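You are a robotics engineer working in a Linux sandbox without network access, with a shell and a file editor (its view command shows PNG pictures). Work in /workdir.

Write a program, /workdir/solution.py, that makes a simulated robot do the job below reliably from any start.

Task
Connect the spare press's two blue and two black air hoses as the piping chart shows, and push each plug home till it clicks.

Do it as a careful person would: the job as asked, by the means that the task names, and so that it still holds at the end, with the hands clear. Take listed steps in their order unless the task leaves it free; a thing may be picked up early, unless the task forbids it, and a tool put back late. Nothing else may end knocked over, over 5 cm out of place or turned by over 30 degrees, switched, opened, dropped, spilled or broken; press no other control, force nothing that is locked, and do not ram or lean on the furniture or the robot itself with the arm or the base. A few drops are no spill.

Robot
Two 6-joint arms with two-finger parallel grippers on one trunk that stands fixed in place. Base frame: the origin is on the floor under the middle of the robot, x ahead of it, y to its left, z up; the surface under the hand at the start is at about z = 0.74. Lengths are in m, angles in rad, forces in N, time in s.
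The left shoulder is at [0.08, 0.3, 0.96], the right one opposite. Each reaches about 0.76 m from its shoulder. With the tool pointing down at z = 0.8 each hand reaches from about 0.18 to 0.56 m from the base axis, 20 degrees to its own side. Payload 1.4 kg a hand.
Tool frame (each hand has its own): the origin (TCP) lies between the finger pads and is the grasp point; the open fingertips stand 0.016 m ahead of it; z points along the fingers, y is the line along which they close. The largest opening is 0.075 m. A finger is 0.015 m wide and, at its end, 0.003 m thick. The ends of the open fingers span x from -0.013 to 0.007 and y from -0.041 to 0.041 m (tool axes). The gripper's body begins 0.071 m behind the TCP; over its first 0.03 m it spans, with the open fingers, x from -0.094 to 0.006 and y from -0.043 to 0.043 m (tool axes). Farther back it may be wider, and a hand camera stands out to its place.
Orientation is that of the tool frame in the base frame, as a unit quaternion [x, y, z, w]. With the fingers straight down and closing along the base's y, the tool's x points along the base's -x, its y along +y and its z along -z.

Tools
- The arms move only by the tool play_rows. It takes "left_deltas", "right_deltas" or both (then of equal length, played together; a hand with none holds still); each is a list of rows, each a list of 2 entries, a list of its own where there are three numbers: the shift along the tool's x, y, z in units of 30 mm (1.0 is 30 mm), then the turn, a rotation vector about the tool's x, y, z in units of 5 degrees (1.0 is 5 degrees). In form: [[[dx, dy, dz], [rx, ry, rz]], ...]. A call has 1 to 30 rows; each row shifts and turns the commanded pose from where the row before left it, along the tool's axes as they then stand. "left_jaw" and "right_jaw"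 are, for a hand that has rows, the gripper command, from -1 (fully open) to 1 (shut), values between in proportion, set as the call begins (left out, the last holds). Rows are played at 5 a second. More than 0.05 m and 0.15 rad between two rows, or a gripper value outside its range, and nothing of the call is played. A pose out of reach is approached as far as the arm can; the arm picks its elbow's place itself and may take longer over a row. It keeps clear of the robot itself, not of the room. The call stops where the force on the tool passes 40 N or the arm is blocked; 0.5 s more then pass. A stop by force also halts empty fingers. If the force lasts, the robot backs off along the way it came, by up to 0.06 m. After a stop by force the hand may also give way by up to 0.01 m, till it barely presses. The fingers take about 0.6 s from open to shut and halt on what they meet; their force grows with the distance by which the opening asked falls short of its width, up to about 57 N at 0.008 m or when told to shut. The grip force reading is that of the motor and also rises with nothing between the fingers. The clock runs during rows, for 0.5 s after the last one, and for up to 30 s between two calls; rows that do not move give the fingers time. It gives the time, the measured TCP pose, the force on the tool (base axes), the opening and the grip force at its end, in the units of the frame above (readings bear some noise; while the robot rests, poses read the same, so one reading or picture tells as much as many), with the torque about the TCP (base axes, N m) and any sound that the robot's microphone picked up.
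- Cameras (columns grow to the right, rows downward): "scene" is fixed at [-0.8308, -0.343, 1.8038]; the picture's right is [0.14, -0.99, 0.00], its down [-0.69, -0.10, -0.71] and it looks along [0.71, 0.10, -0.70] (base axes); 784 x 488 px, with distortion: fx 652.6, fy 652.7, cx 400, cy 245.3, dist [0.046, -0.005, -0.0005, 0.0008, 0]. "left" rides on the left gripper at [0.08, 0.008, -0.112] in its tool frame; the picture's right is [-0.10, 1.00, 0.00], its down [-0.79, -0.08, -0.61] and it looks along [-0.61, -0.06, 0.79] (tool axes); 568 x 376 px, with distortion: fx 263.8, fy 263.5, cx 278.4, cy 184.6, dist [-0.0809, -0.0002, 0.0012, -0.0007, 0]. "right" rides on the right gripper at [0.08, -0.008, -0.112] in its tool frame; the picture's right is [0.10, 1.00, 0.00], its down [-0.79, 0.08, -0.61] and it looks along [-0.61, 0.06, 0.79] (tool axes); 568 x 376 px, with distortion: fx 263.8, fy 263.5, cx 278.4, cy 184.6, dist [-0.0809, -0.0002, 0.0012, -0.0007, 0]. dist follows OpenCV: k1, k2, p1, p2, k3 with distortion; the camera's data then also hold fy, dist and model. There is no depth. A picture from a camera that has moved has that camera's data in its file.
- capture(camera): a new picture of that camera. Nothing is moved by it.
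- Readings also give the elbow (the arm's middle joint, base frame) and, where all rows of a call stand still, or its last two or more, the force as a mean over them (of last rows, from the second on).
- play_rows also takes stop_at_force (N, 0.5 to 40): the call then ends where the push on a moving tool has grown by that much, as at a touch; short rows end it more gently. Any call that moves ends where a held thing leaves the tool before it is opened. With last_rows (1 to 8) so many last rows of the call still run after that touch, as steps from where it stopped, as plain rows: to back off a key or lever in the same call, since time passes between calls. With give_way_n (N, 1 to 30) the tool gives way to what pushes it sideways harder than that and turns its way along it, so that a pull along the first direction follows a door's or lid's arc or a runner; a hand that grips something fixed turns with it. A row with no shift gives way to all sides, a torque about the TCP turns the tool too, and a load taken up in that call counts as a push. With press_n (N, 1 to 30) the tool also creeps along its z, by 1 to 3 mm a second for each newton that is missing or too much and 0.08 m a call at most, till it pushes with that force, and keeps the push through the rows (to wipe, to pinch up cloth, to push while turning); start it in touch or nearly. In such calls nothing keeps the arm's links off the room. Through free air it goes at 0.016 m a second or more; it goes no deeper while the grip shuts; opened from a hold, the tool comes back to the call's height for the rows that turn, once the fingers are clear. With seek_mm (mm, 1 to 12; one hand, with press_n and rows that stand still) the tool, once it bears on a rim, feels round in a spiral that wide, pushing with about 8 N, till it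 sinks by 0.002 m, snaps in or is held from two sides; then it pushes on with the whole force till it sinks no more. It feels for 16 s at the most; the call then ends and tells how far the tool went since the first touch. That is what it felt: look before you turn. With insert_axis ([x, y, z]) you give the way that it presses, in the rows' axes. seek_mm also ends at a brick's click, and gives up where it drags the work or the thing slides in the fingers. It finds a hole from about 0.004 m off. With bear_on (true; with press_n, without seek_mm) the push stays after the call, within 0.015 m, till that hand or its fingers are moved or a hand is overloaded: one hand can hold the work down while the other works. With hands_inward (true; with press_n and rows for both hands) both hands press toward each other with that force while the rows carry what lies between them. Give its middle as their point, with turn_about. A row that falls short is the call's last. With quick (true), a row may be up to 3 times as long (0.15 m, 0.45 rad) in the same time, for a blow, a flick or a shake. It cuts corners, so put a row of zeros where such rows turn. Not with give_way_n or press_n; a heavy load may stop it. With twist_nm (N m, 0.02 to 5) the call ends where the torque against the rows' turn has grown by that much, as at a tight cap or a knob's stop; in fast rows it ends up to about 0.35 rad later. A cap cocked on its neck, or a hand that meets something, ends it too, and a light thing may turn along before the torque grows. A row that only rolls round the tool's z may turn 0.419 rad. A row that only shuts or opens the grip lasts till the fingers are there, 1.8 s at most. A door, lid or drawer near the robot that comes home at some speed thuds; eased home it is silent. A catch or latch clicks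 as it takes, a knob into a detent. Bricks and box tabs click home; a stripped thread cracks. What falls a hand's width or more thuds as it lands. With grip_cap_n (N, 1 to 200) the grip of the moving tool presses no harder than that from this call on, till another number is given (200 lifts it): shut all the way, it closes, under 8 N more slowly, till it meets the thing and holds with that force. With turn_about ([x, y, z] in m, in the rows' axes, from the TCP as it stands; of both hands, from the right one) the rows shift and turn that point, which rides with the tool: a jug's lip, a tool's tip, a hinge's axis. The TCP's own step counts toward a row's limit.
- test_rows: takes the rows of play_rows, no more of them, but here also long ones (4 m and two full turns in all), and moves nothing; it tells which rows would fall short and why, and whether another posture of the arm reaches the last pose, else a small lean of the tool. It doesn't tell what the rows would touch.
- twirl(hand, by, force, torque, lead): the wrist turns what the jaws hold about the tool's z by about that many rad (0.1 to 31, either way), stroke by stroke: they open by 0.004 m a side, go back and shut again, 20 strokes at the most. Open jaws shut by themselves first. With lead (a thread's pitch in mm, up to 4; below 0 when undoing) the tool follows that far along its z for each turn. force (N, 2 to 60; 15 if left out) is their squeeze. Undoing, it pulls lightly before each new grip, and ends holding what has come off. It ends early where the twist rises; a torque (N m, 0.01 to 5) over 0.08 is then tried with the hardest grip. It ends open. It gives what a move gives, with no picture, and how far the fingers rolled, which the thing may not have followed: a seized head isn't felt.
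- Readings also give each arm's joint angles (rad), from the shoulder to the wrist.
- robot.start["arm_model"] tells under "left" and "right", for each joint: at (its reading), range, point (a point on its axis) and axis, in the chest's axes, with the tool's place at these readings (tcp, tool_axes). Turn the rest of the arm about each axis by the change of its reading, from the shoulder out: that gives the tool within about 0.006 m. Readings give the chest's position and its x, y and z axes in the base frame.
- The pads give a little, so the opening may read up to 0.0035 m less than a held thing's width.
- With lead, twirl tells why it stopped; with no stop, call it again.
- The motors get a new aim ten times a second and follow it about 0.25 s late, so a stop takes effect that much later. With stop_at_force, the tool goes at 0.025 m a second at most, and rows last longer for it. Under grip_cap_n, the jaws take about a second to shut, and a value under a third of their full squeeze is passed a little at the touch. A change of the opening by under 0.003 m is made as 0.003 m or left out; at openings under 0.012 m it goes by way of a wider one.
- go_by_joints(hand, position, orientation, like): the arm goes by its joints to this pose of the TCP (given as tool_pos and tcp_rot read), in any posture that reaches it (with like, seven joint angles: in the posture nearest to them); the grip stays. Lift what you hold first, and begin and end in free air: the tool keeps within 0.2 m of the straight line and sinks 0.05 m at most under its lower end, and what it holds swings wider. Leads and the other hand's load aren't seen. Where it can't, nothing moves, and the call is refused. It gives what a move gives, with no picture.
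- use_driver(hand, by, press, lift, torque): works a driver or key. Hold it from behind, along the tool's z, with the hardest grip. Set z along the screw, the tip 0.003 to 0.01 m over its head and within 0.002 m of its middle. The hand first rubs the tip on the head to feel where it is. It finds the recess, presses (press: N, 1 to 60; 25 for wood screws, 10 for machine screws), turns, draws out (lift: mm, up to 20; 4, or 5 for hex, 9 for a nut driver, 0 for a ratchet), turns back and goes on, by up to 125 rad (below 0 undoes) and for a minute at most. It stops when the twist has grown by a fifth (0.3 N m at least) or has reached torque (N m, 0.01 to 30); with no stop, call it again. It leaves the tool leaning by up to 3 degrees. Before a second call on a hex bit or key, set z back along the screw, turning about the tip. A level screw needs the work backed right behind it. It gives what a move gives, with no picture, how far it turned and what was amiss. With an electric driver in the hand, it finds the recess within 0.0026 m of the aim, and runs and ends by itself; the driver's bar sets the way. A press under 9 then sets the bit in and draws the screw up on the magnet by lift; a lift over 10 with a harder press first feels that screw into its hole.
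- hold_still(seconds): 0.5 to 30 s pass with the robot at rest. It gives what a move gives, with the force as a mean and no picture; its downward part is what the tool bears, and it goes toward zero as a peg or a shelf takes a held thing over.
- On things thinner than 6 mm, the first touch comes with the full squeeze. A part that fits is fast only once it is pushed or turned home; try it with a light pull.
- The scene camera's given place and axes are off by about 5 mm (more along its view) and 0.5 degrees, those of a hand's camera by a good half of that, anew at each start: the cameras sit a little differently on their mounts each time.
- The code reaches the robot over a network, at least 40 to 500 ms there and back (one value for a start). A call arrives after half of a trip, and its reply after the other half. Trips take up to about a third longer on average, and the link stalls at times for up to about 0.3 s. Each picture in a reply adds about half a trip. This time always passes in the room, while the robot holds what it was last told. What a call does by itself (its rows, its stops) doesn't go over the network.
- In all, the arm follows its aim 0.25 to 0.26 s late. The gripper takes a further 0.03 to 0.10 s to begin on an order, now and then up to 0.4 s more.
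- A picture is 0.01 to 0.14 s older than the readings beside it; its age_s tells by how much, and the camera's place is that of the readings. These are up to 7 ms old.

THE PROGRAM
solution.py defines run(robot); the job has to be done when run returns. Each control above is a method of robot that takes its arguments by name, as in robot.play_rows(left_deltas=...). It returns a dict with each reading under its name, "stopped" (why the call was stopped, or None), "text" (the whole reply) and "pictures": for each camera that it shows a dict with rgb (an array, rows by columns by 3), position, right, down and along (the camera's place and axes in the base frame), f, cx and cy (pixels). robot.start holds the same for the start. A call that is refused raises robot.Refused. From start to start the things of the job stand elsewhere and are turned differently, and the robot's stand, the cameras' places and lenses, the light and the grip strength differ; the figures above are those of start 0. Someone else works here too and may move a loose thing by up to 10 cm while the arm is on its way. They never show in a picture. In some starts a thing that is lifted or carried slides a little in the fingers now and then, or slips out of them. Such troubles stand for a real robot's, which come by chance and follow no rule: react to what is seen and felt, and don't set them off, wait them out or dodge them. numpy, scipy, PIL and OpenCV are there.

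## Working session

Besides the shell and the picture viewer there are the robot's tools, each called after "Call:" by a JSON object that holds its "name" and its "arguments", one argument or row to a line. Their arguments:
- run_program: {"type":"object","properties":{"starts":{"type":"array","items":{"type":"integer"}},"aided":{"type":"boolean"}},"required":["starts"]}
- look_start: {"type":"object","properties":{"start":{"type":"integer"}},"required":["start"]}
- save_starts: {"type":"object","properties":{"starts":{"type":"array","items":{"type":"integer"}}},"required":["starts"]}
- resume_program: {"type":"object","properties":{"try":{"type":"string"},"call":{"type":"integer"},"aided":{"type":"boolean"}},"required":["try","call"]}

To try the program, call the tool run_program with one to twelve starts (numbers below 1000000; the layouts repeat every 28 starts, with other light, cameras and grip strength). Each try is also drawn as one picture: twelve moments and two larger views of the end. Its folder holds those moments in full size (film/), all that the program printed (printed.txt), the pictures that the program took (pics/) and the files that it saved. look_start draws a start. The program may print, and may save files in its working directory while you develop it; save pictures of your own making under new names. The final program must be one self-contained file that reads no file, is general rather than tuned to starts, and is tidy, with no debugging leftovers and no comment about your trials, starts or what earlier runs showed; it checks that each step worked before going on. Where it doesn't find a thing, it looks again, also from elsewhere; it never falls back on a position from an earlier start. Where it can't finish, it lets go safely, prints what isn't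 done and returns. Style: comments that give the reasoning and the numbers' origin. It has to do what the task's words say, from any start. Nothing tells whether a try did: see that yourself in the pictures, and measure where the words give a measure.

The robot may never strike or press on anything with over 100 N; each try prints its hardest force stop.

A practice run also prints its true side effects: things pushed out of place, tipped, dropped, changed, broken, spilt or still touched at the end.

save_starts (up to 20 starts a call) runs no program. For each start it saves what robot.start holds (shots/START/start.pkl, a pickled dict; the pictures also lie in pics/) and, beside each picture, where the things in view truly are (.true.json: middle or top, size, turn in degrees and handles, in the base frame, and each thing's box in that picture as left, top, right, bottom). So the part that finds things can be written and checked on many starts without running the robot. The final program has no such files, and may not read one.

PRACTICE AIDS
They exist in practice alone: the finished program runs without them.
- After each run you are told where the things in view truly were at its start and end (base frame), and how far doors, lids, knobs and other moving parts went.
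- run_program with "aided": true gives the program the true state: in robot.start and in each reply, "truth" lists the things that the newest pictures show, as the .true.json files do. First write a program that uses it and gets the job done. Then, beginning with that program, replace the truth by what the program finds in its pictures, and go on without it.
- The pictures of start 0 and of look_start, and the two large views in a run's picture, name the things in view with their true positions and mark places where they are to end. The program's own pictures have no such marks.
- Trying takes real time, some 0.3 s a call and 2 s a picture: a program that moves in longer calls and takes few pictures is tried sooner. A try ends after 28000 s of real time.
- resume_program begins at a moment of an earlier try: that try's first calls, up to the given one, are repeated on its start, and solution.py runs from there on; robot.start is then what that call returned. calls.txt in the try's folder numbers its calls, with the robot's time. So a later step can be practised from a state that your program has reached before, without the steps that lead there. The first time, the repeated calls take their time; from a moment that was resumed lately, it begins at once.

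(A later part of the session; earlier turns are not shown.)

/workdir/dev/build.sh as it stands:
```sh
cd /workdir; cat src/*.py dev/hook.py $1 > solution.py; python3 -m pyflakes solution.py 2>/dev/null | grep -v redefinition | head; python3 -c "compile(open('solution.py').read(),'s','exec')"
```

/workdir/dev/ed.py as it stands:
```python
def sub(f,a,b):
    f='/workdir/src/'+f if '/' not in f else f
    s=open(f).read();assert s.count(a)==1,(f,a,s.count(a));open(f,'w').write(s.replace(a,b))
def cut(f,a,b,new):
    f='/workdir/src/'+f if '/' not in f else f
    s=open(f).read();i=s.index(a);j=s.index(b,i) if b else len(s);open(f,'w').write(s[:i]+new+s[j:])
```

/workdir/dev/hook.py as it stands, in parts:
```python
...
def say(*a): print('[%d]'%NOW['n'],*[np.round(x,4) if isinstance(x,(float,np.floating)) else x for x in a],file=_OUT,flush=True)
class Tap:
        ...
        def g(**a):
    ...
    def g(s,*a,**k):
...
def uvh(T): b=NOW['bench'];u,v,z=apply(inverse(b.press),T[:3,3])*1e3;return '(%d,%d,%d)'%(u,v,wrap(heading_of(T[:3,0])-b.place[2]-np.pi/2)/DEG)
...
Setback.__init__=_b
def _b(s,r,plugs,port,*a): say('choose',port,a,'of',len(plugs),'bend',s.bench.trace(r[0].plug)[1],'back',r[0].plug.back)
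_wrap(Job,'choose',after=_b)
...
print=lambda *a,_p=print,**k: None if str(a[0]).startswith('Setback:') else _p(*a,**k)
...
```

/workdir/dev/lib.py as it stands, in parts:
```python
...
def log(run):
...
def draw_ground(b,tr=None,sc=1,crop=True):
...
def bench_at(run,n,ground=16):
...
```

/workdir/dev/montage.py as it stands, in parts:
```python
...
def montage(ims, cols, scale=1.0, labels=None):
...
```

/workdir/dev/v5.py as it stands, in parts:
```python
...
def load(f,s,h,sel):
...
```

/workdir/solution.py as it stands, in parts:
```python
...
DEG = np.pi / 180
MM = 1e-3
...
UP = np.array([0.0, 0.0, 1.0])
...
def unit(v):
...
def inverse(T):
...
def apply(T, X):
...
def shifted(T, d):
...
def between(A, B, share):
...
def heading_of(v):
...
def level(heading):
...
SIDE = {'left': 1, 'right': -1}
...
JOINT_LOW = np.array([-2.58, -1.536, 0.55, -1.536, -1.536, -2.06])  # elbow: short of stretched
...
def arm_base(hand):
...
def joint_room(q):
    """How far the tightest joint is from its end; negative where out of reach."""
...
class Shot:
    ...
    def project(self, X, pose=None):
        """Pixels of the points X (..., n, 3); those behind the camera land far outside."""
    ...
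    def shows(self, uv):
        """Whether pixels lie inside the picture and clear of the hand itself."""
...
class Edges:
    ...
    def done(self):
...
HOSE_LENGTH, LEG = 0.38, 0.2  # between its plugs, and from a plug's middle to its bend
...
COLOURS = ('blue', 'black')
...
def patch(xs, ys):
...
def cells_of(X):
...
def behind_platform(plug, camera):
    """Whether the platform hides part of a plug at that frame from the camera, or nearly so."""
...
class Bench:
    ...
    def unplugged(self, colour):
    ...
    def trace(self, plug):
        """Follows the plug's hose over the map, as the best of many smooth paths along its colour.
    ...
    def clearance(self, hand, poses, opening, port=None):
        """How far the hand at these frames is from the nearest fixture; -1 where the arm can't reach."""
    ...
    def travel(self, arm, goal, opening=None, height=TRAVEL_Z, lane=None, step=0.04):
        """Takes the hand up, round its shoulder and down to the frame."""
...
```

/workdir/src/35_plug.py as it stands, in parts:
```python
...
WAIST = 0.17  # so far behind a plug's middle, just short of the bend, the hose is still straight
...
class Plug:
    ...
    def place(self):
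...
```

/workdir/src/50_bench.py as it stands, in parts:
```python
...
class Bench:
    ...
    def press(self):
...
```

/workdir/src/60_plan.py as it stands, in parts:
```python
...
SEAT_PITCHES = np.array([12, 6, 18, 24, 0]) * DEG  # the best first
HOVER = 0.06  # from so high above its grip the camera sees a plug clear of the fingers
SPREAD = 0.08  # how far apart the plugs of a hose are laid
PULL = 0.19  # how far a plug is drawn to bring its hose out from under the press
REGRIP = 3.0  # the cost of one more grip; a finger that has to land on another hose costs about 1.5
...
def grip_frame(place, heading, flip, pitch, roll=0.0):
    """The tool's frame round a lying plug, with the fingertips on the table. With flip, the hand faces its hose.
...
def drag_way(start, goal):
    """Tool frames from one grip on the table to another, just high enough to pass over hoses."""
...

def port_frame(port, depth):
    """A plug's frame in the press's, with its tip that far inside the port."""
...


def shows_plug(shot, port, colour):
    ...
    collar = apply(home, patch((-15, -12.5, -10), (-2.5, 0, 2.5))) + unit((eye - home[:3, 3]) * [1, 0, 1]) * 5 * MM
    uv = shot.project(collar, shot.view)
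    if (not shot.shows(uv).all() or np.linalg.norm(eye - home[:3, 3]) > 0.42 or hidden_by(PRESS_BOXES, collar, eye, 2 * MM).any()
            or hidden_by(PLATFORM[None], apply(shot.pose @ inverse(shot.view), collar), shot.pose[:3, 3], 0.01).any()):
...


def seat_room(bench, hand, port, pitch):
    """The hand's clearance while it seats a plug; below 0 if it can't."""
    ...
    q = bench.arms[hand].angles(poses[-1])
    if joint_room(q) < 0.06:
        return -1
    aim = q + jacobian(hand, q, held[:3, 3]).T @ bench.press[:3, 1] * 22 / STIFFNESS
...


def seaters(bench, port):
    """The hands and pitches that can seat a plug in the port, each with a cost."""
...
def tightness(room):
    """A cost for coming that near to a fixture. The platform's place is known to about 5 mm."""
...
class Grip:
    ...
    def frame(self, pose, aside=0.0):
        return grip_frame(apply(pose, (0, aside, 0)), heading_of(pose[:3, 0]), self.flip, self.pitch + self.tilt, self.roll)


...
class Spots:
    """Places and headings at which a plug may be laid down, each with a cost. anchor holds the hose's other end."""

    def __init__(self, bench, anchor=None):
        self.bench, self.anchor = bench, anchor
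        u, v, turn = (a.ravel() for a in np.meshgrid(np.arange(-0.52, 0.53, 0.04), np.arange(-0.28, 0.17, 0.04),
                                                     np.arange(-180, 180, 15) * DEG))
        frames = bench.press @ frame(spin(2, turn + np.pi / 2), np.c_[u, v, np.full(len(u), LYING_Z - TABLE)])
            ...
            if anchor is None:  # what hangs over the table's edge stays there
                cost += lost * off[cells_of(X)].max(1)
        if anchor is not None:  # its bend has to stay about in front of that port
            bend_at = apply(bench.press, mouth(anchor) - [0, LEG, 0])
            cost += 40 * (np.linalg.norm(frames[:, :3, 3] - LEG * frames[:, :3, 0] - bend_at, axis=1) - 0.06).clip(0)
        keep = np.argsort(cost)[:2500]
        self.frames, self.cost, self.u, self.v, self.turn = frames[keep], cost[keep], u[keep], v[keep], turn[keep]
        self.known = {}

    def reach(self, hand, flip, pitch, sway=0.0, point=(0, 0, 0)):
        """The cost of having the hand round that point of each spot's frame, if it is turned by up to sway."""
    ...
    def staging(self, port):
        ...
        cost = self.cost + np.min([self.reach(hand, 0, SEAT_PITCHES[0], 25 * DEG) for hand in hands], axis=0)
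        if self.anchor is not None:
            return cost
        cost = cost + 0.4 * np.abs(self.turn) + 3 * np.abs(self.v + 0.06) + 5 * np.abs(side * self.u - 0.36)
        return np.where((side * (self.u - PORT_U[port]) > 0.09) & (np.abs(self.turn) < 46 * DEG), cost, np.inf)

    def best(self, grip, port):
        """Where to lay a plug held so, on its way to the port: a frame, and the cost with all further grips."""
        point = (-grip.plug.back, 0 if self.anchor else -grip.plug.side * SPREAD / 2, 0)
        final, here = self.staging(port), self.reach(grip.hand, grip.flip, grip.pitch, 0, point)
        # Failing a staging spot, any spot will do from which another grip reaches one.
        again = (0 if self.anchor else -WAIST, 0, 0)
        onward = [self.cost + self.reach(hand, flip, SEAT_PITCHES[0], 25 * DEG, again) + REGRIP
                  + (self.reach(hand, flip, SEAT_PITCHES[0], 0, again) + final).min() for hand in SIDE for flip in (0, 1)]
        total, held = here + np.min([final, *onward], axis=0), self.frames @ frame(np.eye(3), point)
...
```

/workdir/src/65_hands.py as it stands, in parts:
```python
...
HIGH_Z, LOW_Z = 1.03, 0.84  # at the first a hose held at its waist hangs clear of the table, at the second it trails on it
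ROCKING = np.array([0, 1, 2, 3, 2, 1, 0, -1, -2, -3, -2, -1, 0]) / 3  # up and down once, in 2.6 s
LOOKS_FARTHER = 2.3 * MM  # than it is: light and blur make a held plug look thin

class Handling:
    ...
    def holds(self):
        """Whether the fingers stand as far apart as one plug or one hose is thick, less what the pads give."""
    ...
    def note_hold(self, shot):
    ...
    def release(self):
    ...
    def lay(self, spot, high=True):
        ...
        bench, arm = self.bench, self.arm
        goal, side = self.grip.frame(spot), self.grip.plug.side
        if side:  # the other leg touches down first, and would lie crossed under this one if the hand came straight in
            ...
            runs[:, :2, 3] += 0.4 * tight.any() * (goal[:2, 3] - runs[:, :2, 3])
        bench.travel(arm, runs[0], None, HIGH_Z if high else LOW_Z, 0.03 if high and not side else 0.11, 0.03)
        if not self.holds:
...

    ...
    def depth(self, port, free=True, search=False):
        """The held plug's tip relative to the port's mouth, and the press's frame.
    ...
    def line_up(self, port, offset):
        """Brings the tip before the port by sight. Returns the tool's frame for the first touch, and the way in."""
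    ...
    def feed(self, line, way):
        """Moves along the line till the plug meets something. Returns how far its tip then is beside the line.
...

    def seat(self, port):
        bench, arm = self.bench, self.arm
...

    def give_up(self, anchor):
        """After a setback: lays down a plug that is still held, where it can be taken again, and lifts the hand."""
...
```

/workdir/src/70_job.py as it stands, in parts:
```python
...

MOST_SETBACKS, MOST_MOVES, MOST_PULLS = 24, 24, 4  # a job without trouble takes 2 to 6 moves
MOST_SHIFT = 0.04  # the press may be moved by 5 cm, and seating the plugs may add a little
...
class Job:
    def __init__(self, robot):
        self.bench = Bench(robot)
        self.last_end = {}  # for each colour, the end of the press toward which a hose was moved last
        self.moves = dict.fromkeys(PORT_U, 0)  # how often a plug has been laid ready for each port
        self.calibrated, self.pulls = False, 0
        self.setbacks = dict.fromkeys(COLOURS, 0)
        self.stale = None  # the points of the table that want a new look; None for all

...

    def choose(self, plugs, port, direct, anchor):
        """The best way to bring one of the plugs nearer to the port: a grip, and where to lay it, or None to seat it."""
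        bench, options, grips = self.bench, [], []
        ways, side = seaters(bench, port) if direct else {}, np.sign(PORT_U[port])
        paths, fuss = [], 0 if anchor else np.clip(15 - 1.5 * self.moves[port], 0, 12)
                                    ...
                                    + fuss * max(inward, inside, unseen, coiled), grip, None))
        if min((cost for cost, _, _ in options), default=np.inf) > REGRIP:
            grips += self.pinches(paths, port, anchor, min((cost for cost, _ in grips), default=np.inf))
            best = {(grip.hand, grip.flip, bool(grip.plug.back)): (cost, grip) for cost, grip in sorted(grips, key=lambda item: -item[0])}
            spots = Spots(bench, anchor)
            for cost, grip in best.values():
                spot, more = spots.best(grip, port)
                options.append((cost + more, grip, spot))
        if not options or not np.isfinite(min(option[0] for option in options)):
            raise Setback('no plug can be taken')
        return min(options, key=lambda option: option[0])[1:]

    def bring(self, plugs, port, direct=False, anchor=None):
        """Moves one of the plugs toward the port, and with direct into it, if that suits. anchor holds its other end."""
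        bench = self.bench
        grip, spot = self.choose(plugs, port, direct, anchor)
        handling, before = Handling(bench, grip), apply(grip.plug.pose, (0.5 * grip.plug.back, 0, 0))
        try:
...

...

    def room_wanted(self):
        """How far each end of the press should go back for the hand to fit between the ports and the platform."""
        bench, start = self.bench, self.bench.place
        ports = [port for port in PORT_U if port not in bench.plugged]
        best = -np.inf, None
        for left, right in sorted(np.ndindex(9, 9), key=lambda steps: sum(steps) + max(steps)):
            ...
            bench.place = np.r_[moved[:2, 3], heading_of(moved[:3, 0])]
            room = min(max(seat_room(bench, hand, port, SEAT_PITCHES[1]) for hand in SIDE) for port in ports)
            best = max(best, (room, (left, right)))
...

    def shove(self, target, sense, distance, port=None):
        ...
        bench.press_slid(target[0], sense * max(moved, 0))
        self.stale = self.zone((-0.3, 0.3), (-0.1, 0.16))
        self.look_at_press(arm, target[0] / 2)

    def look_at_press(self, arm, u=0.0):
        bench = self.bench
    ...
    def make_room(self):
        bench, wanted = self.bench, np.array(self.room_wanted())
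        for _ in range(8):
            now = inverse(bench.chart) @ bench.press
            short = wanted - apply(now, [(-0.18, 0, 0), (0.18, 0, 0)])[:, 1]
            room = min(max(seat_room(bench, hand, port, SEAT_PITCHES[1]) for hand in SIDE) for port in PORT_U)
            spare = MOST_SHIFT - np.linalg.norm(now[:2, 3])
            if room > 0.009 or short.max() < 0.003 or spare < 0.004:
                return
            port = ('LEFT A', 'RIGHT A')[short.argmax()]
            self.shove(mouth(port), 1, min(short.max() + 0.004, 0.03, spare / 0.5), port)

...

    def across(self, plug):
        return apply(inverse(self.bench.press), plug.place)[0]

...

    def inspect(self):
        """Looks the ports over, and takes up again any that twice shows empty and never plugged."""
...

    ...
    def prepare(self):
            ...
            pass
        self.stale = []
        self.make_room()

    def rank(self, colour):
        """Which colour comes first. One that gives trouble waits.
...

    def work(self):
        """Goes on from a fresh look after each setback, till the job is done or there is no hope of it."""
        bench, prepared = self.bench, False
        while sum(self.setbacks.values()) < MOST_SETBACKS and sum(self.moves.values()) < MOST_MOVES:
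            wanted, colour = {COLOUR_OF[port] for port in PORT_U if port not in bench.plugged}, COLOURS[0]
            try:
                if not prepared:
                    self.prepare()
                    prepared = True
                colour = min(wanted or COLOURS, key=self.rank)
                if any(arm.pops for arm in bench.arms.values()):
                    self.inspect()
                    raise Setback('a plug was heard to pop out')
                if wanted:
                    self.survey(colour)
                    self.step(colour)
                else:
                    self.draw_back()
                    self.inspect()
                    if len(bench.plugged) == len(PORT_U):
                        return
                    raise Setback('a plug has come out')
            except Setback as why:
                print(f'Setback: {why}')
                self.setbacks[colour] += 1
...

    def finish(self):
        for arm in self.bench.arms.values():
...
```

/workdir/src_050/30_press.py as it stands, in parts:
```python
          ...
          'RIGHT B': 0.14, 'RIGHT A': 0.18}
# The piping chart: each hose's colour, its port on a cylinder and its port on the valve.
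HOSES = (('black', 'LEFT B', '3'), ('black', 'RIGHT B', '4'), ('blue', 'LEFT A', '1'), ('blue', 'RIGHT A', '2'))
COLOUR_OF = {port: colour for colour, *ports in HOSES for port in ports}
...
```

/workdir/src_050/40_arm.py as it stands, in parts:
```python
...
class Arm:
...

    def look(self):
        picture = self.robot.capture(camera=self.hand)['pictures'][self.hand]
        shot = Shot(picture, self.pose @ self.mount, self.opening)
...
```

```bash
cd /workdir && cp -r src src_058 && cat > dev/p1.py <<'EOF'
exec(open('dev/ed.py').read())
sub('30_press.py','''# The piping chart: each hose's colour, its port on a cylinder and its port on the valve.
HOSES = (('black', 'LEFT B', '3'), ('black', 'RIGHT B', '4'), ('blue', 'LEFT A', '1'), ('blue', 'RIGHT A', '2'))''',
'''# The piping chart: each hose's colour, its port on a cylinder and its port on the valve. In this order
# no plug has to go between two others, and the widest hose hangs low, under the black one beside it.
HOSES = (('black', 'LEFT B', '3'), ('blue', 'RIGHT A', '2'), ('black', 'RIGHT B', '4'), ('blue', 'LEFT A', '1'))''')

sub('40_arm.py','''    def look(self):
        picture''','''    def within_reach(self, poses):
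        """The frames, each drawn toward the shoulder as far as it takes to reach it with a bent elbow."""
        for _ in range(30):
            far = ~(self.angles(poses)[..., 2] > 0.7)
            poses = shifted(poses, 0.01 * far[..., None] * level(heading_of(arm_base(self.hand) - poses[..., :3, 3])))
        return poses

    def look(self):
        picture''')

sub('60_plan.py','''def port_frame(port, depth):''','''def run_in(bench, grip, spots):
    """Tool frames down to each spot, such that the hose trails behind, and by how much their start misses the best one."""
    side, goals = grip.plug.side, grip.frame(spots)[..., None, :, :]
    if side:  # the other leg touches down first, and would lie crossed under this one if the hand came straight in
        slope = np.array([(0.15, side * SPREAD, 0.24), (0.14, side * SPREAD, 0.18), (0.08, side * SPREAD / 3, 0.1), (0.02, 0, 0.03)])
    else:
        slope = np.array([(-0.1, 0, 0.17), (-0.09, 0, 0.09), (-0.06, 0, 0.04), (-0.02, 0, 0.02)])
    best = shifted(goals, slope @ np.swapaxes(spots[..., :3, :3], -1, -2))
    runs = bench.arms[grip.hand].within_reach(best)
    for _ in range(4):  # a shorter run, where the hand has no room for all of it
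        tight = (bench.clearance(grip.hand, runs, 0.014) < 0.012).any(-1)
        runs[..., :2, 3] += 0.5 * tight[..., None, None] * (goals - runs)[..., :2, 3]
    runs = bench.arms[grip.hand].within_reach(runs)
    return runs, np.linalg.norm((runs - best)[..., 0, :3, 3], axis=-1)


def work_zone(bench, X, limit):
    """Which points lie in front of and beside one end of the press, out to that limit along it."""
    u, v, _ = np.moveaxis(apply(inverse(bench.press), X), -1, 0)
    return (0 < u / limit) & (u / limit < 1) & (-0.3 < v) & (v < 0.04)


def port_frame(port, depth):''')
sub('60_plan.py','''    uv = shot.project(collar, shot.view)
    if (not shot.shows(uv).all() or''','''    uv, whole = shot.project(collar, shot.view), shot.project(apply(home, patch((-30, -15, 0), (0,))), shot.view)
    if (not shot.shows(whole).all() or''')
sub('60_plan.py','''    if joint_room(q) < 0.06:
        return -1''','''    if joint_room(q) < 0.06 or not bench.arms[hand].angles(shifted(poses[0], HOVER * UP))[2] > JOINT_LOW[2]:
        return -1''')
sub('60_plan.py','''        return grip_frame(apply(pose, (0, aside, 0)), heading_of(pose[:3, 0]), self.flip, self.pitch + self.tilt, self.roll)''',
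'''        return grip_frame(pose[..., :3, 3] + aside * pose[..., :3, 1], heading_of(pose[..., :3, 0]),
                          self.flip, self.pitch + self.tilt, self.roll)''')
sub('60_plan.py','''    """Places and headings at which a plug may be laid down, each with a cost. anchor holds the hose's other end."""

    def __init__(self, bench, anchor=None):''','''    """Places and headings at which a plug may be laid down, each with a cost.

    anchor is the port that holds the hose's other end, and limits are those of work zones that it has to keep out of.
    """

    def __init__(self, bench, anchor=None, limits=()):''')
sub('60_plan.py','''                cost += lost * off[cells_of(X)].max(1)
        if anchor is not None:  # its bend has to stay about in front of that port
            bend_at = apply(bench.press, mouth(anchor) - [0, LEG, 0])
            cost += 40 * (np.linalg.norm(frames[:, :3, 3] - LEG * frames[:, :3, 0] - bend_at, axis=1) - 0.06).clip(0)''',
'''                cost += lost * off[cells_of(X)].max(1)
            for limit in limits:
                cost += 12 * work_zone(bench, X, limit).mean(1)
        if anchor is not None:  # its bend stays in front of that port, and the plug slides back to suit
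            bend_at = apply(bench.press, mouth(anchor) - [0, LEG, 0])
            cost += 60 * (np.linalg.norm(frames[:, :3, 3] - LEG * frames[:, :3, 0] - bend_at, axis=1) - 0.025).clip(0)''')
sub('60_plan.py','''        if self.anchor is not None:
            span = np.linalg.norm(held[:, :3, 3] - apply(self.bench.press, mouth(self.anchor)), axis=1)
            total[span > 0.03 + 0.85 * grip.plug.slack] = np.inf
            if grip.plug.back:
                order = np.argsort(total)
                total[order[40:]] = np.inf
                for i in order[:40]:
                    way = drag_way(grip.frame(grip.plug.pose), grip.frame(held[i]))
                    total[i] += tightness(self.bench.clearance(grip.hand, way, 0.006).min())
        return held[total.argmin()], total.min() + REGRIP''','''        if self.anchor is not None:
            span = np.linalg.norm(held[:, :3, 3] - apply(self.bench.press, mouth(self.anchor)), axis=1)
            total[span > 0.03 + 0.85 * grip.plug.slack] = np.inf
        order = np.argsort(total)[:40 if self.anchor else 200]
        total, held = total[order], held[order]
        if self.anchor is None:
            total += 15 * run_in(self.bench, grip, held)[1]
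        elif grip.plug.back:
            ways = [drag_way(grip.frame(grip.plug.pose), goal) for goal in grip.frame(held)]
            total += [tightness(self.bench.clearance(grip.hand, way, 0.006).min()) for way in ways]
        return held[total.argmin()], total.min() + REGRIP''')

cut('65_hands.py',"        goal, side = self.grip.frame(spot), self.grip.plug.side","        bench.travel(arm, runs[0], None, HIGH_Z",
'''        goal, side, (runs, _) = self.grip.frame(spot), self.grip.plug.side, run_in(bench, self.grip, spot)
''')
cut('65_hands.py',"    def seat(self, port):","    def give_up(",'''    def try_bore(self, port, line, way, wary):
        """Pushes gently, then harder. Returns where the tip is at the first push, and whether it is in the bore."""
        arm = self.arm
        arm.push(line, self.tip, 4 * way)
        first = self.depth(port, False)[0]
        # A tip that stops early is farther from the camera than it seemed, so it is too low, and would be cocked.
        if wary and first[1] < FIRST_DEPTH - (3 if self.blind else 1.2) * MM:
            return first, False
        arm.push(line, self.tip, 11 * way, self.rocking(port, 2.5 * DEG))
        # In the bore it gains 1.6 to 4 mm between these pushes, on the rim 0.6 mm at most.
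        # The joints' readings add what the arm bends.
        return first, self.depth(port, False)[0][1] - first[1] > (3 if self.blind else 1.3) * MM

    def seat(self, port):
        bench, arm = self.bench, self.arm
        self.approach(port)
        snaps = arm.snaps
        for attempt, offset in enumerate(np.array([(0, 0, 0)] * 3 + [(0, 0, 2.5), (0, 0, -2.5), (2, 0, 0), (-2, 0, 0)]) * MM):
            line, way = self.line_up(port, offset)
            first, entered = None, False
            try:
                if self.feed(line, way) < 3 * MM:
                    first, entered = self.try_bore(port, line, way, attempt < 2)
                if entered:
                    self.press_home(port, snaps, np.clip(first[2], -1.5 * MM, 1.5 * MM))
            except Setback as why:
                print(why)
                entered = True
            if arm.snaps > snaps:
                bench.plugged.add(port)
                self.release()
                return
            arm.relax()
            for _ in range(1 + entered):
                arm.follow([shifted(arm.pose, -0.007 * way)], 0.012, free=False)
            if entered:
                break  # the plug has turned in the fingers, so it is gripped anew
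            if first is not None:  # where it met the port tells how far from the camera the tip really is
                ray = unit(self.tip - arm.mount[:3, 3])
                arm.held = shifted(arm.held, ray * np.clip((FIRST_DEPTH - first[1]) / (way @ arm.pose[:3, :3] @ ray), -0.01, 0.01))
                if not behind_platform(arm.pose @ arm.held, arm.pose @ arm.mount):
                    self.note_hold(arm.look())
        raise Setback(f'the plug does not go into port {port}')

''')
sub('65_hands.py','''LOOKS_FARTHER =''','''FIRST_DEPTH = 1.7 * MM  # how deep the tip seems to be when it bears on the port's mouth with 4 N
LOOKS_FARTHER =''')

sub('70_job.py','''        self.last_end = {}  # for each colour, the end of the press toward which a hose was moved last
''','')
sub('70_job.py','''        self.calibrated, self.pulls = False, 0
        self.setbacks = dict.fromkeys(COLOURS, 0)
''','''        self.clearings = dict.fromkeys(PORT_U, 0)  # how often another hose has been moved out of its way
        self.calibrated, self.pulls, self.shoves = False, 0, 0
''')
sub('70_job.py','''    def choose(self, plugs, port, direct, anchor):
        """The best way to bring one of the plugs nearer to the port: a grip, and where to lay it, or None to seat it."""
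        bench, options, grips = self.bench, [], []
        ways, side = seaters(bench, port) if direct else {}, np.sign(PORT_U[port])''','''    def choose(self, plugs, port, anchor=None, limits=()):
        """The best way to bring one of the plugs nearer to the port: a grip, and where to lay it, or None to seat it.

        anchor holds its hose's other end. With limits, the hose is only laid ready, outside those work zones.
        """
        bench, options, grips = self.bench, [(np.inf, None, None)], []
        ways, side = {} if limits else seaters(bench, port), np.sign(PORT_U[port])''')
sub('70_job.py',"if min((cost for cost, _, _ in options), default=np.inf) > REGRIP:","if min(cost for cost, _, _ in options) > REGRIP:")
sub('70_job.py',"spots = Spots(bench, anchor)\n            for cost","spots = Spots(bench, anchor, limits)\n            for cost")
sub('70_job.py','''        if not options or not np.isfinite(min(option[0] for option in options)):
            raise Setback('no plug can be taken')
''','')
sub('70_job.py','''    def bring(self, plugs, port, direct=False, anchor=None):
        """Moves one of the plugs toward the port, and with direct into it, if that suits. anchor holds its other end."""
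        bench = self.bench
        grip, spot = self.choose(plugs, port, direct, anchor)
''','''    def bring(self, grip, spot, port, anchor=None):
        """Does what was chosen."""
        bench = self.bench
        if grip is None:
            raise Setback('no plug can be taken')
''')
sub('70_job.py','''        bench, wanted = self.bench, np.array(self.room_wanted())
        for _ in range(8):
            now = inverse(bench.chart) @ bench.press
            short = wanted - apply(now, [(-0.18, 0, 0), (0.18, 0, 0)])[:, 1]
            room = min(max(seat_room(bench, hand, port, SEAT_PITCHES[1]) for hand in SIDE) for port in PORT_U)
            spare = MOST_SHIFT - np.linalg.norm(now[:2, 3])
            if room > 0.009 or short.max() < 0.003 or spare < 0.004:
                return
            port = ('LEFT A', 'RIGHT A')[short.argmax()]
            self.shove(mouth(port), 1, min(short.max() + 0.004, 0.03, spare / 0.5), port)''','''        """Slides the press back from the platform, end by end, if the hand would not fit in between."""
        bench = self.bench
        while self.shoves < MOST_SHOVES and self.least_room() < (0.005 if bench.plugged else 0.009):
            now = inverse(bench.chart) @ bench.press
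            short = self.room_wanted() - apply(now, [(-0.18, 0, 0), (0.18, 0, 0)])[:, 1]
            spare = MOST_SHIFT - np.linalg.norm(now[:2, 3])
            free = [port for port in (('LEFT A', 'LEFT B'), ('RIGHT A', 'RIGHT B'))[short.argmax()] if port not in bench.plugged]
            if short.max() < 0.003 or spare < 0.004 or not free:
                return
            self.shoves += 1
            self.shove(mouth(free[0]), 1, min(short.max() + 0.004, 0.03, spare / 0.5), free[0])''')
sub('70_job.py','''    def room_wanted(self):''','''    def least_room(self):
        """The hand's clearance at the tightest of the empty ports."""
        bench = self.bench
        return min(max(seat_room(bench, hand, port, SEAT_PITCHES[1]) for hand in SIDE) for port in PORT_U if port not in bench.plugged)

    def room_wanted(self):''')
sub('70_job.py','''        ports = [port for port in PORT_U if port not in bench.plugged]
        best = -np.inf''','''        best = -np.inf''')
sub('70_job.py',"room = min(max(seat_room(bench, hand, port, SEAT_PITCHES[1]) for hand in SIDE) for port in ports)","room = self.least_room()")
sub('70_job.py',"MOST_SETBACKS, MOST_MOVES, MOST_PULLS = 24, 24, 4  # a job without trouble takes 2 to 6 moves",
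"MOST_SETBACKS, MOST_MOVES, MOST_PULLS, MOST_SHOVES, MOST_CLEARINGS = 24, 24, 4, 10, 4  # a job without trouble takes 3 to 6 moves")
sub('70_job.py','''        self.stale = self.zone((-0.3, 0.3), (-0.1, 0.16))
        self.look_at_press(arm, target[0] / 2)''','''        self.look_at_press(arm, target[0] / 2)
        if self.stale is not None:
            self.stale = np.vstack([self.stale, self.zone((-0.3, 0.3), (-0.1, 0.16))])''')
cut('70_job.py',"    def across(self, plug):","    def inspect(self):",'''    def clear_away(self, plugs, port, limit):
        """Moves one of these plugs' hoses out of the port's work zone. Returns False if that can't be done."""
        if not plugs or self.clearings[port] == MOST_CLEARINGS:
            return False
        colour, outer = plugs[0].colour, [outer for _, outer, _ in HOSES if outer not in self.bench.plugged]
        # It is laid ready for its own port if it can be, but not where other hoses are to be seated before it.
        own = [other for other in outer if COLOUR_OF[other] == colour][-1]
        limits = [limit + np.sign(limit) * 0.03, *(np.sign(PORT_U[other]) * STAGE for other in outer[:outer.index(own)] if other != port)]
        grip, spot = self.choose([plug for plug in plugs if plug.colour == colour], own, None, limits)
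        if grip is not None:
            self.clearings[port] += 1
            self.bring(grip, spot, own)
        return grip is not None

    def begin_hose(self, port, paths):
        """Does the next thing toward seating the first plug of a hose. paths holds each loose plug's hose."""
        bench, colour = self.bench, COLOUR_OF[port]
        own = [plug for plug in paths if plug.colour == colour]
        if own and bench.unplugged(colour) > 2:
            nearest = min(own, key=lambda plug: np.linalg.norm(paths[plug] - apply(bench.press, mouth(port)), axis=1).mean())
            own = [plug for plug in own if plug is nearest or np.linalg.norm(plug.place - paths[nearest][-1]) < 0.04]
        grip, spot = self.choose(own, port)
        # Its other plug will land up to 0.19 m beyond the port, and is hard to take well if it lies on a hose there.
        ready = grip is not None and spot is None
        limit = np.sign(PORT_U[port]) * ((abs(PORT_U[port]) + 0.19 if ready else STAGE) - 0.03 * self.clearings[port])
        others = [plug for plug, path in paths.items() if plug not in own and work_zone(bench, path, limit).mean() > 0.15]
        if others and others[0].colour == colour and not ready:
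            others += own  # either of two alike hoses may go
        if not self.clear_away(others, port, limit):
            self.bring(grip, spot, port)

    def end_hose(self, port, anchor, paths):
        """Does the next thing toward seating the second plug of the hose that anchor holds."""
        bench, colour = self.bench, COLOUR_OF[port]
        plugs, bend = [plug for plug in paths if plug.colour == colour], apply(bench.press, mouth(anchor) - [0, LEG, 0])

        def doubt(plug):
            """Its hose has to bend in front of the anchor, and should not lead to another loose plug."""
            paired = any(np.linalg.norm(other.place - paths[plug][-1]) < 0.03 for other in plugs if other is not plug)
            return np.linalg.norm(plug.bend - bend) + 0.1 * paired

        mates = [plug for plug in sorted(plugs, key=doubt)[:1] if doubt(plug) < 0.24 or bench.unplugged(colour) == 1]
        if mates and mates[0].crowding > 0.5 and any(grip.plug.colour == colour for grip in bench.failed[-1:]):
            others = [plug for plug, path in paths.items()
                      if plug is not mates[0] and np.linalg.norm(path - mates[0].place, axis=1).min() < 0.03]
            if self.clear_away(others, port, np.sign(PORT_U[anchor]) * STAGE):
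                return
        self.bring(*self.choose(mates, port, anchor), port, anchor)

    def step(self):
        """Does the next thing that is wanted, from a fresh look."""
        bench = self.bench
        # A hose that is begun comes first. Its outer port does, so that the other plug trails on the open table.
        colour, *ports = min((hose for hose in HOSES if not bench.plugged.issuperset(hose[1:])), key=bench.plugged.isdisjoint)
        port, other = sorted(ports, key=lambda port: port in bench.plugged)
        self.make_room()
        self.survey(colour)
        paths = {plug: bench.trace(plug)[0] for plug in bench.loose}
        if other in bench.plugged:
            self.end_hose(port, other, paths)
        else:
            self.begin_hose(port, paths)

''')
sub('70_job.py','''        self.stale = []
        self.make_room()
''','''        self.stale = np.zeros((0, 3))
''')
cut('70_job.py',"    def rank(self, colour):","    def finish(self):",'''    def work(self):
        """Goes on from a fresh look after each setback, till the job is done or there is no hope of it."""
        bench, prepared, setbacks = self.bench, False, 0
        while setbacks < MOST_SETBACKS and sum(self.moves.values()) < MOST_MOVES:
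            try:
                if not prepared:
                    self.prepare()
                    prepared = True
                if any(arm.pops for arm in bench.arms.values()):
                    self.inspect()
                    raise Setback('a plug was heard to pop out')
                if len(bench.plugged) < len(PORT_U):
                    self.step()
                    continue
                self.draw_back()
                self.inspect()
                if len(bench.plugged) == len(PORT_U):
                    return
                raise Setback('a plug has come out')
            except Setback as why:
                print(f'Setback: {why}')
                setbacks, self.stale = setbacks + 1, None

''')
sub('60_plan.py','''PULL = 0.19''','''STAGE = 0.48  # so far out from the press's middle a hose may be laid ready
PULL = 0.19''')
sub('/workdir/dev/hook.py',"""def _b(s,r,plugs,port,*a): say('choose',port,a,'of',len(plugs),'bend',s.bench.trace(r[0].plug)[1],'back',r[0].plug.back)""",
"""def _b(s,r,plugs,port,*a): say('choose',port,a,'of',len(plugs),r[0] and (uvh(r[0].plug.pose),r[0].plug.back),None if r[1] is None else uvh(r[1]))""")
EOF
python3 dev/p1.py && sh dev/build.sh && python3 -m pyflakes solution.py 2>/dev/null | head; python3 - <<'EOF'
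import pickle,numpy as np
R=pickle.load(open('/tmp/seats.pkl','rb'))
A=np.array([r['tips'][r['fed']-1:r['fed']+2] for r in R]);ok=np.array([r['first'] for r in R])
seen=(A[:,:,7].sum(1)==0)&(np.abs(A[:,:,3:6]).max((1,2))<12)&(A[:,0,4]!=A[:,1,4])
print(np.sort(A[~seen&ok,1,1]),np.sort(A[~seen&~ok,1,1]));print(np.sort(A[seen&ok,1,1])[:20])
EOF
```

```text
[-10.2   1.5   1.5   1.6   2.1   2.8   2.9   3.6   4.2   4.2   4.3   4.5
   4.5   4.6   4.8   4.8   4.9   5.    5.1   5.2   5.3   5.5   5.6   6.3
   7.1   7.2   8.9] [-0.8  3.6  4.7  5.7  6.7  6.8  7.2  7.5 11.7 13.2]
[-7.5 -7.3 -6.7 -6.5 -6.  -1.9 -1.  -0.3 -0.2  0.2  0.6  0.7  0.7  0.7
  0.9  0.9  0.9  0.9  1.   1.1]
```

```bash
cd /workdir && cat > dev/p2.py <<'EOF'
exec(open('dev/ed.py').read())
cut('65_hands.py',"        arm.push(line, self.tip, 4 * way)\n        first","    def seat(self, port):",'''        arm.push(line, self.tip, 4 * way)
        first = self.depth(port, False)[0] - [0, 2.5 * MM * self.blind, 0]  # the joints' readings add what the arm bends
        # A tip that stops early is farther from the camera than it seemed, so it is too low, and would be cocked.
        if wary and first[1] < FIRST_DEPTH - (3 if self.blind else 1.2) * MM:
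            return first, False
        arm.push(line, self.tip, 11 * way, self.rocking(port, 2.5 * DEG))
        # In the bore it gains 1.6 to 4 mm between these pushes, on the rim 0.6 mm at most.
        return first, self.depth(port, False)[0][1] - first[1] > (1.3 + 4.2 * self.blind) * MM

''')
sub('70_job.py','''        if not plugs or self.clearings[port] == MOST_CLEARINGS:
            return False
        colour, outer = plugs[0].colour, [outer for _, outer, _ in HOSES if outer not in self.bench.plugged]
''','''        outer = [hose[1] for hose in HOSES if self.bench.plugged.isdisjoint(hose)]
        begun = sum(len(self.bench.plugged.intersection(hose)) == 1 for hose in HOSES)
        plugs = [plug for plug in plugs if any(COLOUR_OF[other] == plug.colour for other in outer)]
        if not plugs or begun > 1 or self.clearings[port] == MOST_CLEARINGS:
            return False
        colour = plugs[0].colour
''')
EOF
python3 dev/p2.py && sh dev/build.sh && cat > dev/t3.py <<'EOF'
# first decisions in every layout
exec(open('dev/lib.py').read())
best=pickle.load(open('dev/firsts.pkl','rb'))
for s in map(int,sys.argv[1:]) if sys.argv[1:] else sorted(best):
    j,b=bench_at(*best[s],30);t=time.time();out=[]
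    j.bring=lambda g,spot,port,anchor=None:out.append((port,g and (g.plug.colour,uvh(b,g.plug.pose),g.hand,g.plug.back,'c%.1f'%g.plug.crowding),None if spot is None else uvh(b,spot)))
    j.make_room=lambda:0;j.survey=lambda c:0
    if s not in (2,4,6,7,8,10,15,19,23,24):
        for p in b.loose: pass
        b.place=b.place+np.r_[0.02*b.press[:2,1],0]
    j.step();print(s,*out,'%.1fs'%(time.time()-t))
EOF
python3 dev/t3.py
```

```text
0 ('RIGHT B', ('black', '(-346,-133,-35)', 'right', 0.17, 'c0.1'), '(514,-374,-14)') 9.3s
1 ('RIGHT B', ('black', '(-376,-142,-6)', 'left', 0.164, 'c0.3'), '(358,-348,-14)') 4.8s
2 ('LEFT B', ('black', '(-339,4,-11)', 'left', 0.0, 'c0.0'), None) 4.5s
3 ('RIGHT B', ('black', '(-409,-168,20)', 'right', 0.17, 'c0.0'), '(437,-313,-14)') 4.8s
4 ('LEFT B', ('black', '(-248,-61,16)', 'left', 0.0, 'c0.0'), None) 4.1s
5 ('RIGHT B', ('black', '(-384,-171,32)', 'right', 0.17, 'c0.3'), '(437,-353,-14)') 5.5s
6 ('LEFT B', ('black', '(-248,-58,0)', 'left', 0.0, 'c0.2'), None) 4.1s
7 ('LEFT B', ('black', '(-293,-15,-14)', 'left', 0.0, 'c0.0'), None) 4.2s
8 ('RIGHT B', ('black', '(-421,-206,60)', 'left', 0.0, 'c0.0'), '(79,-280,-90)') 4.6s
9 ('RIGHT B', ('black', '(-390,-299,3)', 'left', 0.164, 'c0.0'), '(278,-28,-14)') 5.1s
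10 ('LEFT B', ('black', '(-275,-117,-18)', 'left', 0.0, 'c0.0'), None) 2.6s
11 ('RIGHT B', ('black', '(-232,-294,26)', 'left', 0.164, 'c0.0'), '(483,-208,14)') 5.1s
12 ('RIGHT B', ('black', '(-366,-273,-3)', 'right', 0.164, 'c0.1'), '(487,-24,45)') 5.5s
13 ('RIGHT B', ('black', '(-326,-209,-22)', 'left', 0.17, 'c0.0'), '(354,-54,-14)') 5.1s
14 ('LEFT B', ('black', '(-311,-30,-4)', 'right', 0.0, 'c0.2'), None) 2.4s
15 ('LEFT B', ('black', '(-280,-85,18)', 'left', 0.0, 'c0.0'), None) 2.4s
16 ('LEFT B', ('black', '(-319,-163,38)', 'right', 0.0, 'c0.0'), None) 2.3s
17 ('RIGHT B', ('black', '(-365,-274,35)', 'left', 0.17, 'c0.1'), '(319,-89,0)') 6.8s
18 ('LEFT A', ('blue', '(237,-171,-148)', 'right', 0.0, 'c0.4'), '(-440,-200,45)') 4.9s
19 ('LEFT B', ('black', '(-243,-9,-3)', 'left', 0.0, 'c0.0'), None) 2.7s
20 ('RIGHT B', ('black', '(-332,-193,29)', 'right', 0.164, 'c0.1'), '(323,-362,-29)') 5.0s
21 ('RIGHT B', ('black', '(-335,-264,35)', 'left', 0.17, 'c0.0'), '(451,-28,45)') 5.4s
22 ('RIGHT B', ('black', '(-395,-174,-9)', 'right', 0.17, 'c0.0'), '(474,-374,-14)') 8.8s
23 ('LEFT B', ('black', '(-274,-59,-1)', 'left', 0.0, 'c0.1'), None) 2.7s
24 ('LEFT B', ('black', '(-262,12,-9)', 'left', 0.0, 'c0.0'), None) 2.7s
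25 ('LEFT B', ('black', '(-306,15,0)', 'right', 0.0, 'c0.2'), None) 2.5s
26 ('LEFT B', ('black', '(-241,-125,-19)', 'left', 0.0, 'c0.0'), None) 2.6s
27 ('RIGHT B', ('black', '(-261,-375,36)', 'right', 0.164, 'c0.1'), '(487,-24,45)') 5.5s
```

```bash
cd /workdir && cat > dev/p3.py <<'EOF'
exec(open('dev/ed.py').read())
sub('60_plan.py',"        self.bench, self.anchor = bench, anchor\n","        self.bench, self.anchor, self.limits = bench, anchor, limits\n")
sub('60_plan.py','''        again = (0 if self.anchor else -WAIST, 0, 0)
        onward = [self.cost + self.reach(hand, flip, SEAT_PITCHES[0], 25 * DEG, again) + REGRIP
                  + (self.reach(hand, flip, SEAT_PITCHES[0], 0, again) + final).min() for hand in SIDE for flip in (0, 1)]''',
'''        again, later = (0 if self.anchor else -WAIST, 0, 0), 2 if self.limits else np.inf  # by then, the work zones are free
        onward = [self.cost + self.reach(hand, flip, SEAT_PITCHES[0], 25 * DEG, again) + REGRIP
                  + (self.reach(hand, flip, SEAT_PITCHES[0], 0, again) + final).min(initial=later) for hand in SIDE for flip in (0, 1)]''')
EOF
python3 dev/p3.py; cat > dev/t3.py <<'EOF'
# first decisions in every layout
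exec(open('dev/lib.py').read())
import re
best=pickle.load(open('dev/firsts.pkl','rb'));ims=[];names=[]
for s in map(int,sys.argv[1:]) if sys.argv[1:] else sorted(best):
    T=open(f'runs/{best[s][0]}/log.txt',errors='ignore').read();n=int(re.search(r'\[(\d+)\] choose',T).group(1))
    j,b=bench_at(best[s][0],n,30);t=time.time();out=[]
    j.bring=lambda g,spot,port,anchor=None:out.append((port,g,spot))
    j.make_room=lambda:0;j.survey=lambda c:0
    j.step();port,g,spot=out[0];print(s,port,g and (g.plug.colour,uvh(b,g.plug.pose),g.hand,g.plug.back,'c%.1f'%g.plug.crowding),None if spot is None else uvh(b,spot),'%.1fs'%(time.time()-t))
    if spot is not None:
        im=draw_ground(b,crop=False);P=lambda X:np.c_[cells_of(X)][:,::-1].astype(np.int32)
        cv2.polylines(im,[P(apply(spot,[(g.plug.back,0,0),(g.plug.back-.2,g.plug.side*.02,0),(g.plug.back,(g.plug.side or .5)*.08,0)]))],False,(0,255,255),2);cv2.circle(im,tuple(P(g.plug.place[None])[0].tolist()),5,(255,0,255),2)
        u,v=np.meshgrid(np.arange(-.66,.66,.0025),np.arange(.24,-.42,-.0025));ims.append(im[cells_of(apply(b.press,np.dstack([u,v,0*u])))]);names.append(str(s))
cv2.imwrite('/tmp/a.png',montage(ims,3,.75,names))
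EOF
python3 dev/t3.py
```

```text
0 LEFT B ('black', '(-266,-77,-8)', 'right', 0.0, 'c0.0') None 2.5s
1 RIGHT B ('black', '(-368,-181,-18)', 'left', 0.164, 'c0.1') (352,15,-45) 7.7s
2 RIGHT B ('black', '(-363,-262,-9)', 'left', 0.164, 'c0.0') (-375,-152,135) 4.3s
3 RIGHT B ('black', '(-433,-106,20)', 'left', 0.17, 'c0.0') (-599,-167,-29) 4.5s
4 RIGHT B ('black', '(-311,-225,-17)', 'left', 0.17, 'c0.1') (-440,-330,0) 4.1s
5 LEFT B ('black', '(-248,-18,-19)', 'right', 0.0, 'c0.0') None 2.3s
6 RIGHT B ('black', '(-324,-207,-15)', 'left', 0.17, 'c0.1') (-440,-330,0) 4.2s
7 RIGHT B ('black', '(-369,-172,4)', 'left', 0.148, 'c0.0') (-548,11,-29) 3.5s
8 RIGHT B ('black', '(-269,-319,110)', 'left', 0.17, 'c0.0') (-440,-70,-180) 3.8s
9 LEFT B ('black', '(-262,-88,-2)', 'left', 0.0, 'c0.0') None 2.4s
10 LEFT B ('black', '(-275,-117,-18)', 'left', 0.0, 'c0.0') None 2.2s
11 RIGHT B ('black', '(-282,-229,7)', 'left', 0.148, 'c0.5') (-440,-268,29) 4.5s
12 LEFT B ('black', '(-297,-99,-24)', 'right', 0.0, 'c0.0') None 2.2s
13 LEFT B ('black', '(-246,-50,-9)', 'left', 0.0, 'c0.0') None 2.4s
14 LEFT B ('black', '(-316,-25,-9)', 'right', 0.0, 'c0.1') None 1.9s
15 LEFT B ('black', '(-280,-85,18)', 'left', 0.0, 'c0.0') None 2.3s
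16 LEFT B ('black', '(-329,-162,39)', 'right', 0.0, 'c0.4') None 2.4s
17 RIGHT B ('black', '(-358,-285,35)', 'left', 0.17, 'c0.1') (-429,-327,29) 4.7s
18 LEFT B ('black', '(-333,-61,-15)', 'right', 0.0, 'c0.5') None 2.3s
19 LEFT B ('black', '(-243,-9,-3)', 'left', 0.0, 'c0.0') None 2.2s
20 LEFT B ('black', '(-317,-47,10)', 'right', 0.0, 'c0.0') None 2.1s
21 RIGHT B ('black', '(-334,-271,20)', 'left', 0.164, 'c0.0') (-436,-328,14) 4.6s
22 LEFT B ('black', '(-256,1,-18)', 'right', 0.0, 'c0.0') None 2.4s
23 LEFT B ('black', '(-274,-59,-1)', 'left', 0.0, 'c0.1') None 2.1s
24 LEFT B ('black', '(-264,13,-10)', 'left', 0.0, 'c0.0') None 2.4s
25 LEFT B ('black', '(-306,6,-1)', 'right', 0.0, 'c0.0') None 2.5s
26 LEFT B ('black', '(-242,-137,-20)', 'left', 0.0, 'c0.1') None 2.5s
27 RIGHT B ('black', '(-274,-381,45)', 'right', 0.17, 'c0.0') (525,-254,14) 5.3s
```

View /tmp/a.png

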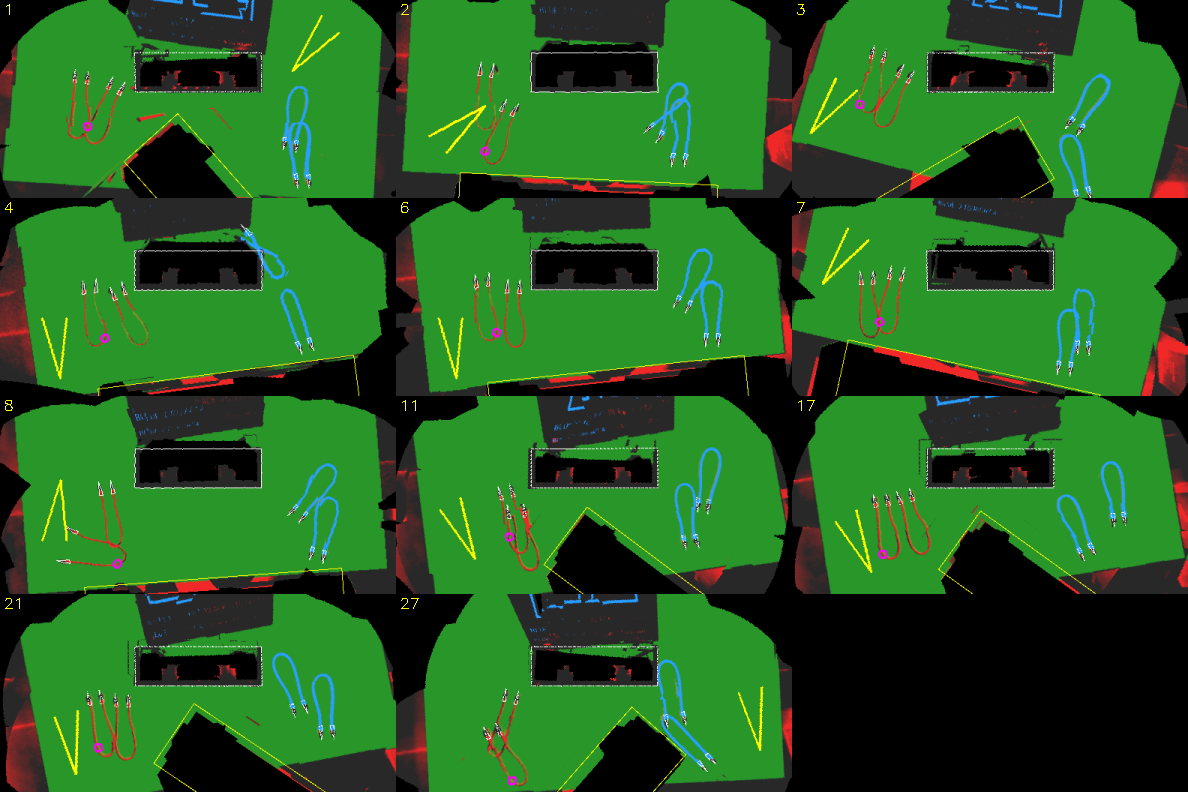

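```bash
cd /workdir && cat > dev/p4.py <<'EOF'
exec(open('dev/ed.py').read())
sub('60_plan.py',"cost += lost * off[cells_of(X)].max(1)","cost += lost * blur(off, 8)[cells_of(X)].max(1)")
EOF
python3 dev/p4.py && sh dev/build.sh
```

```text
(no output)
```

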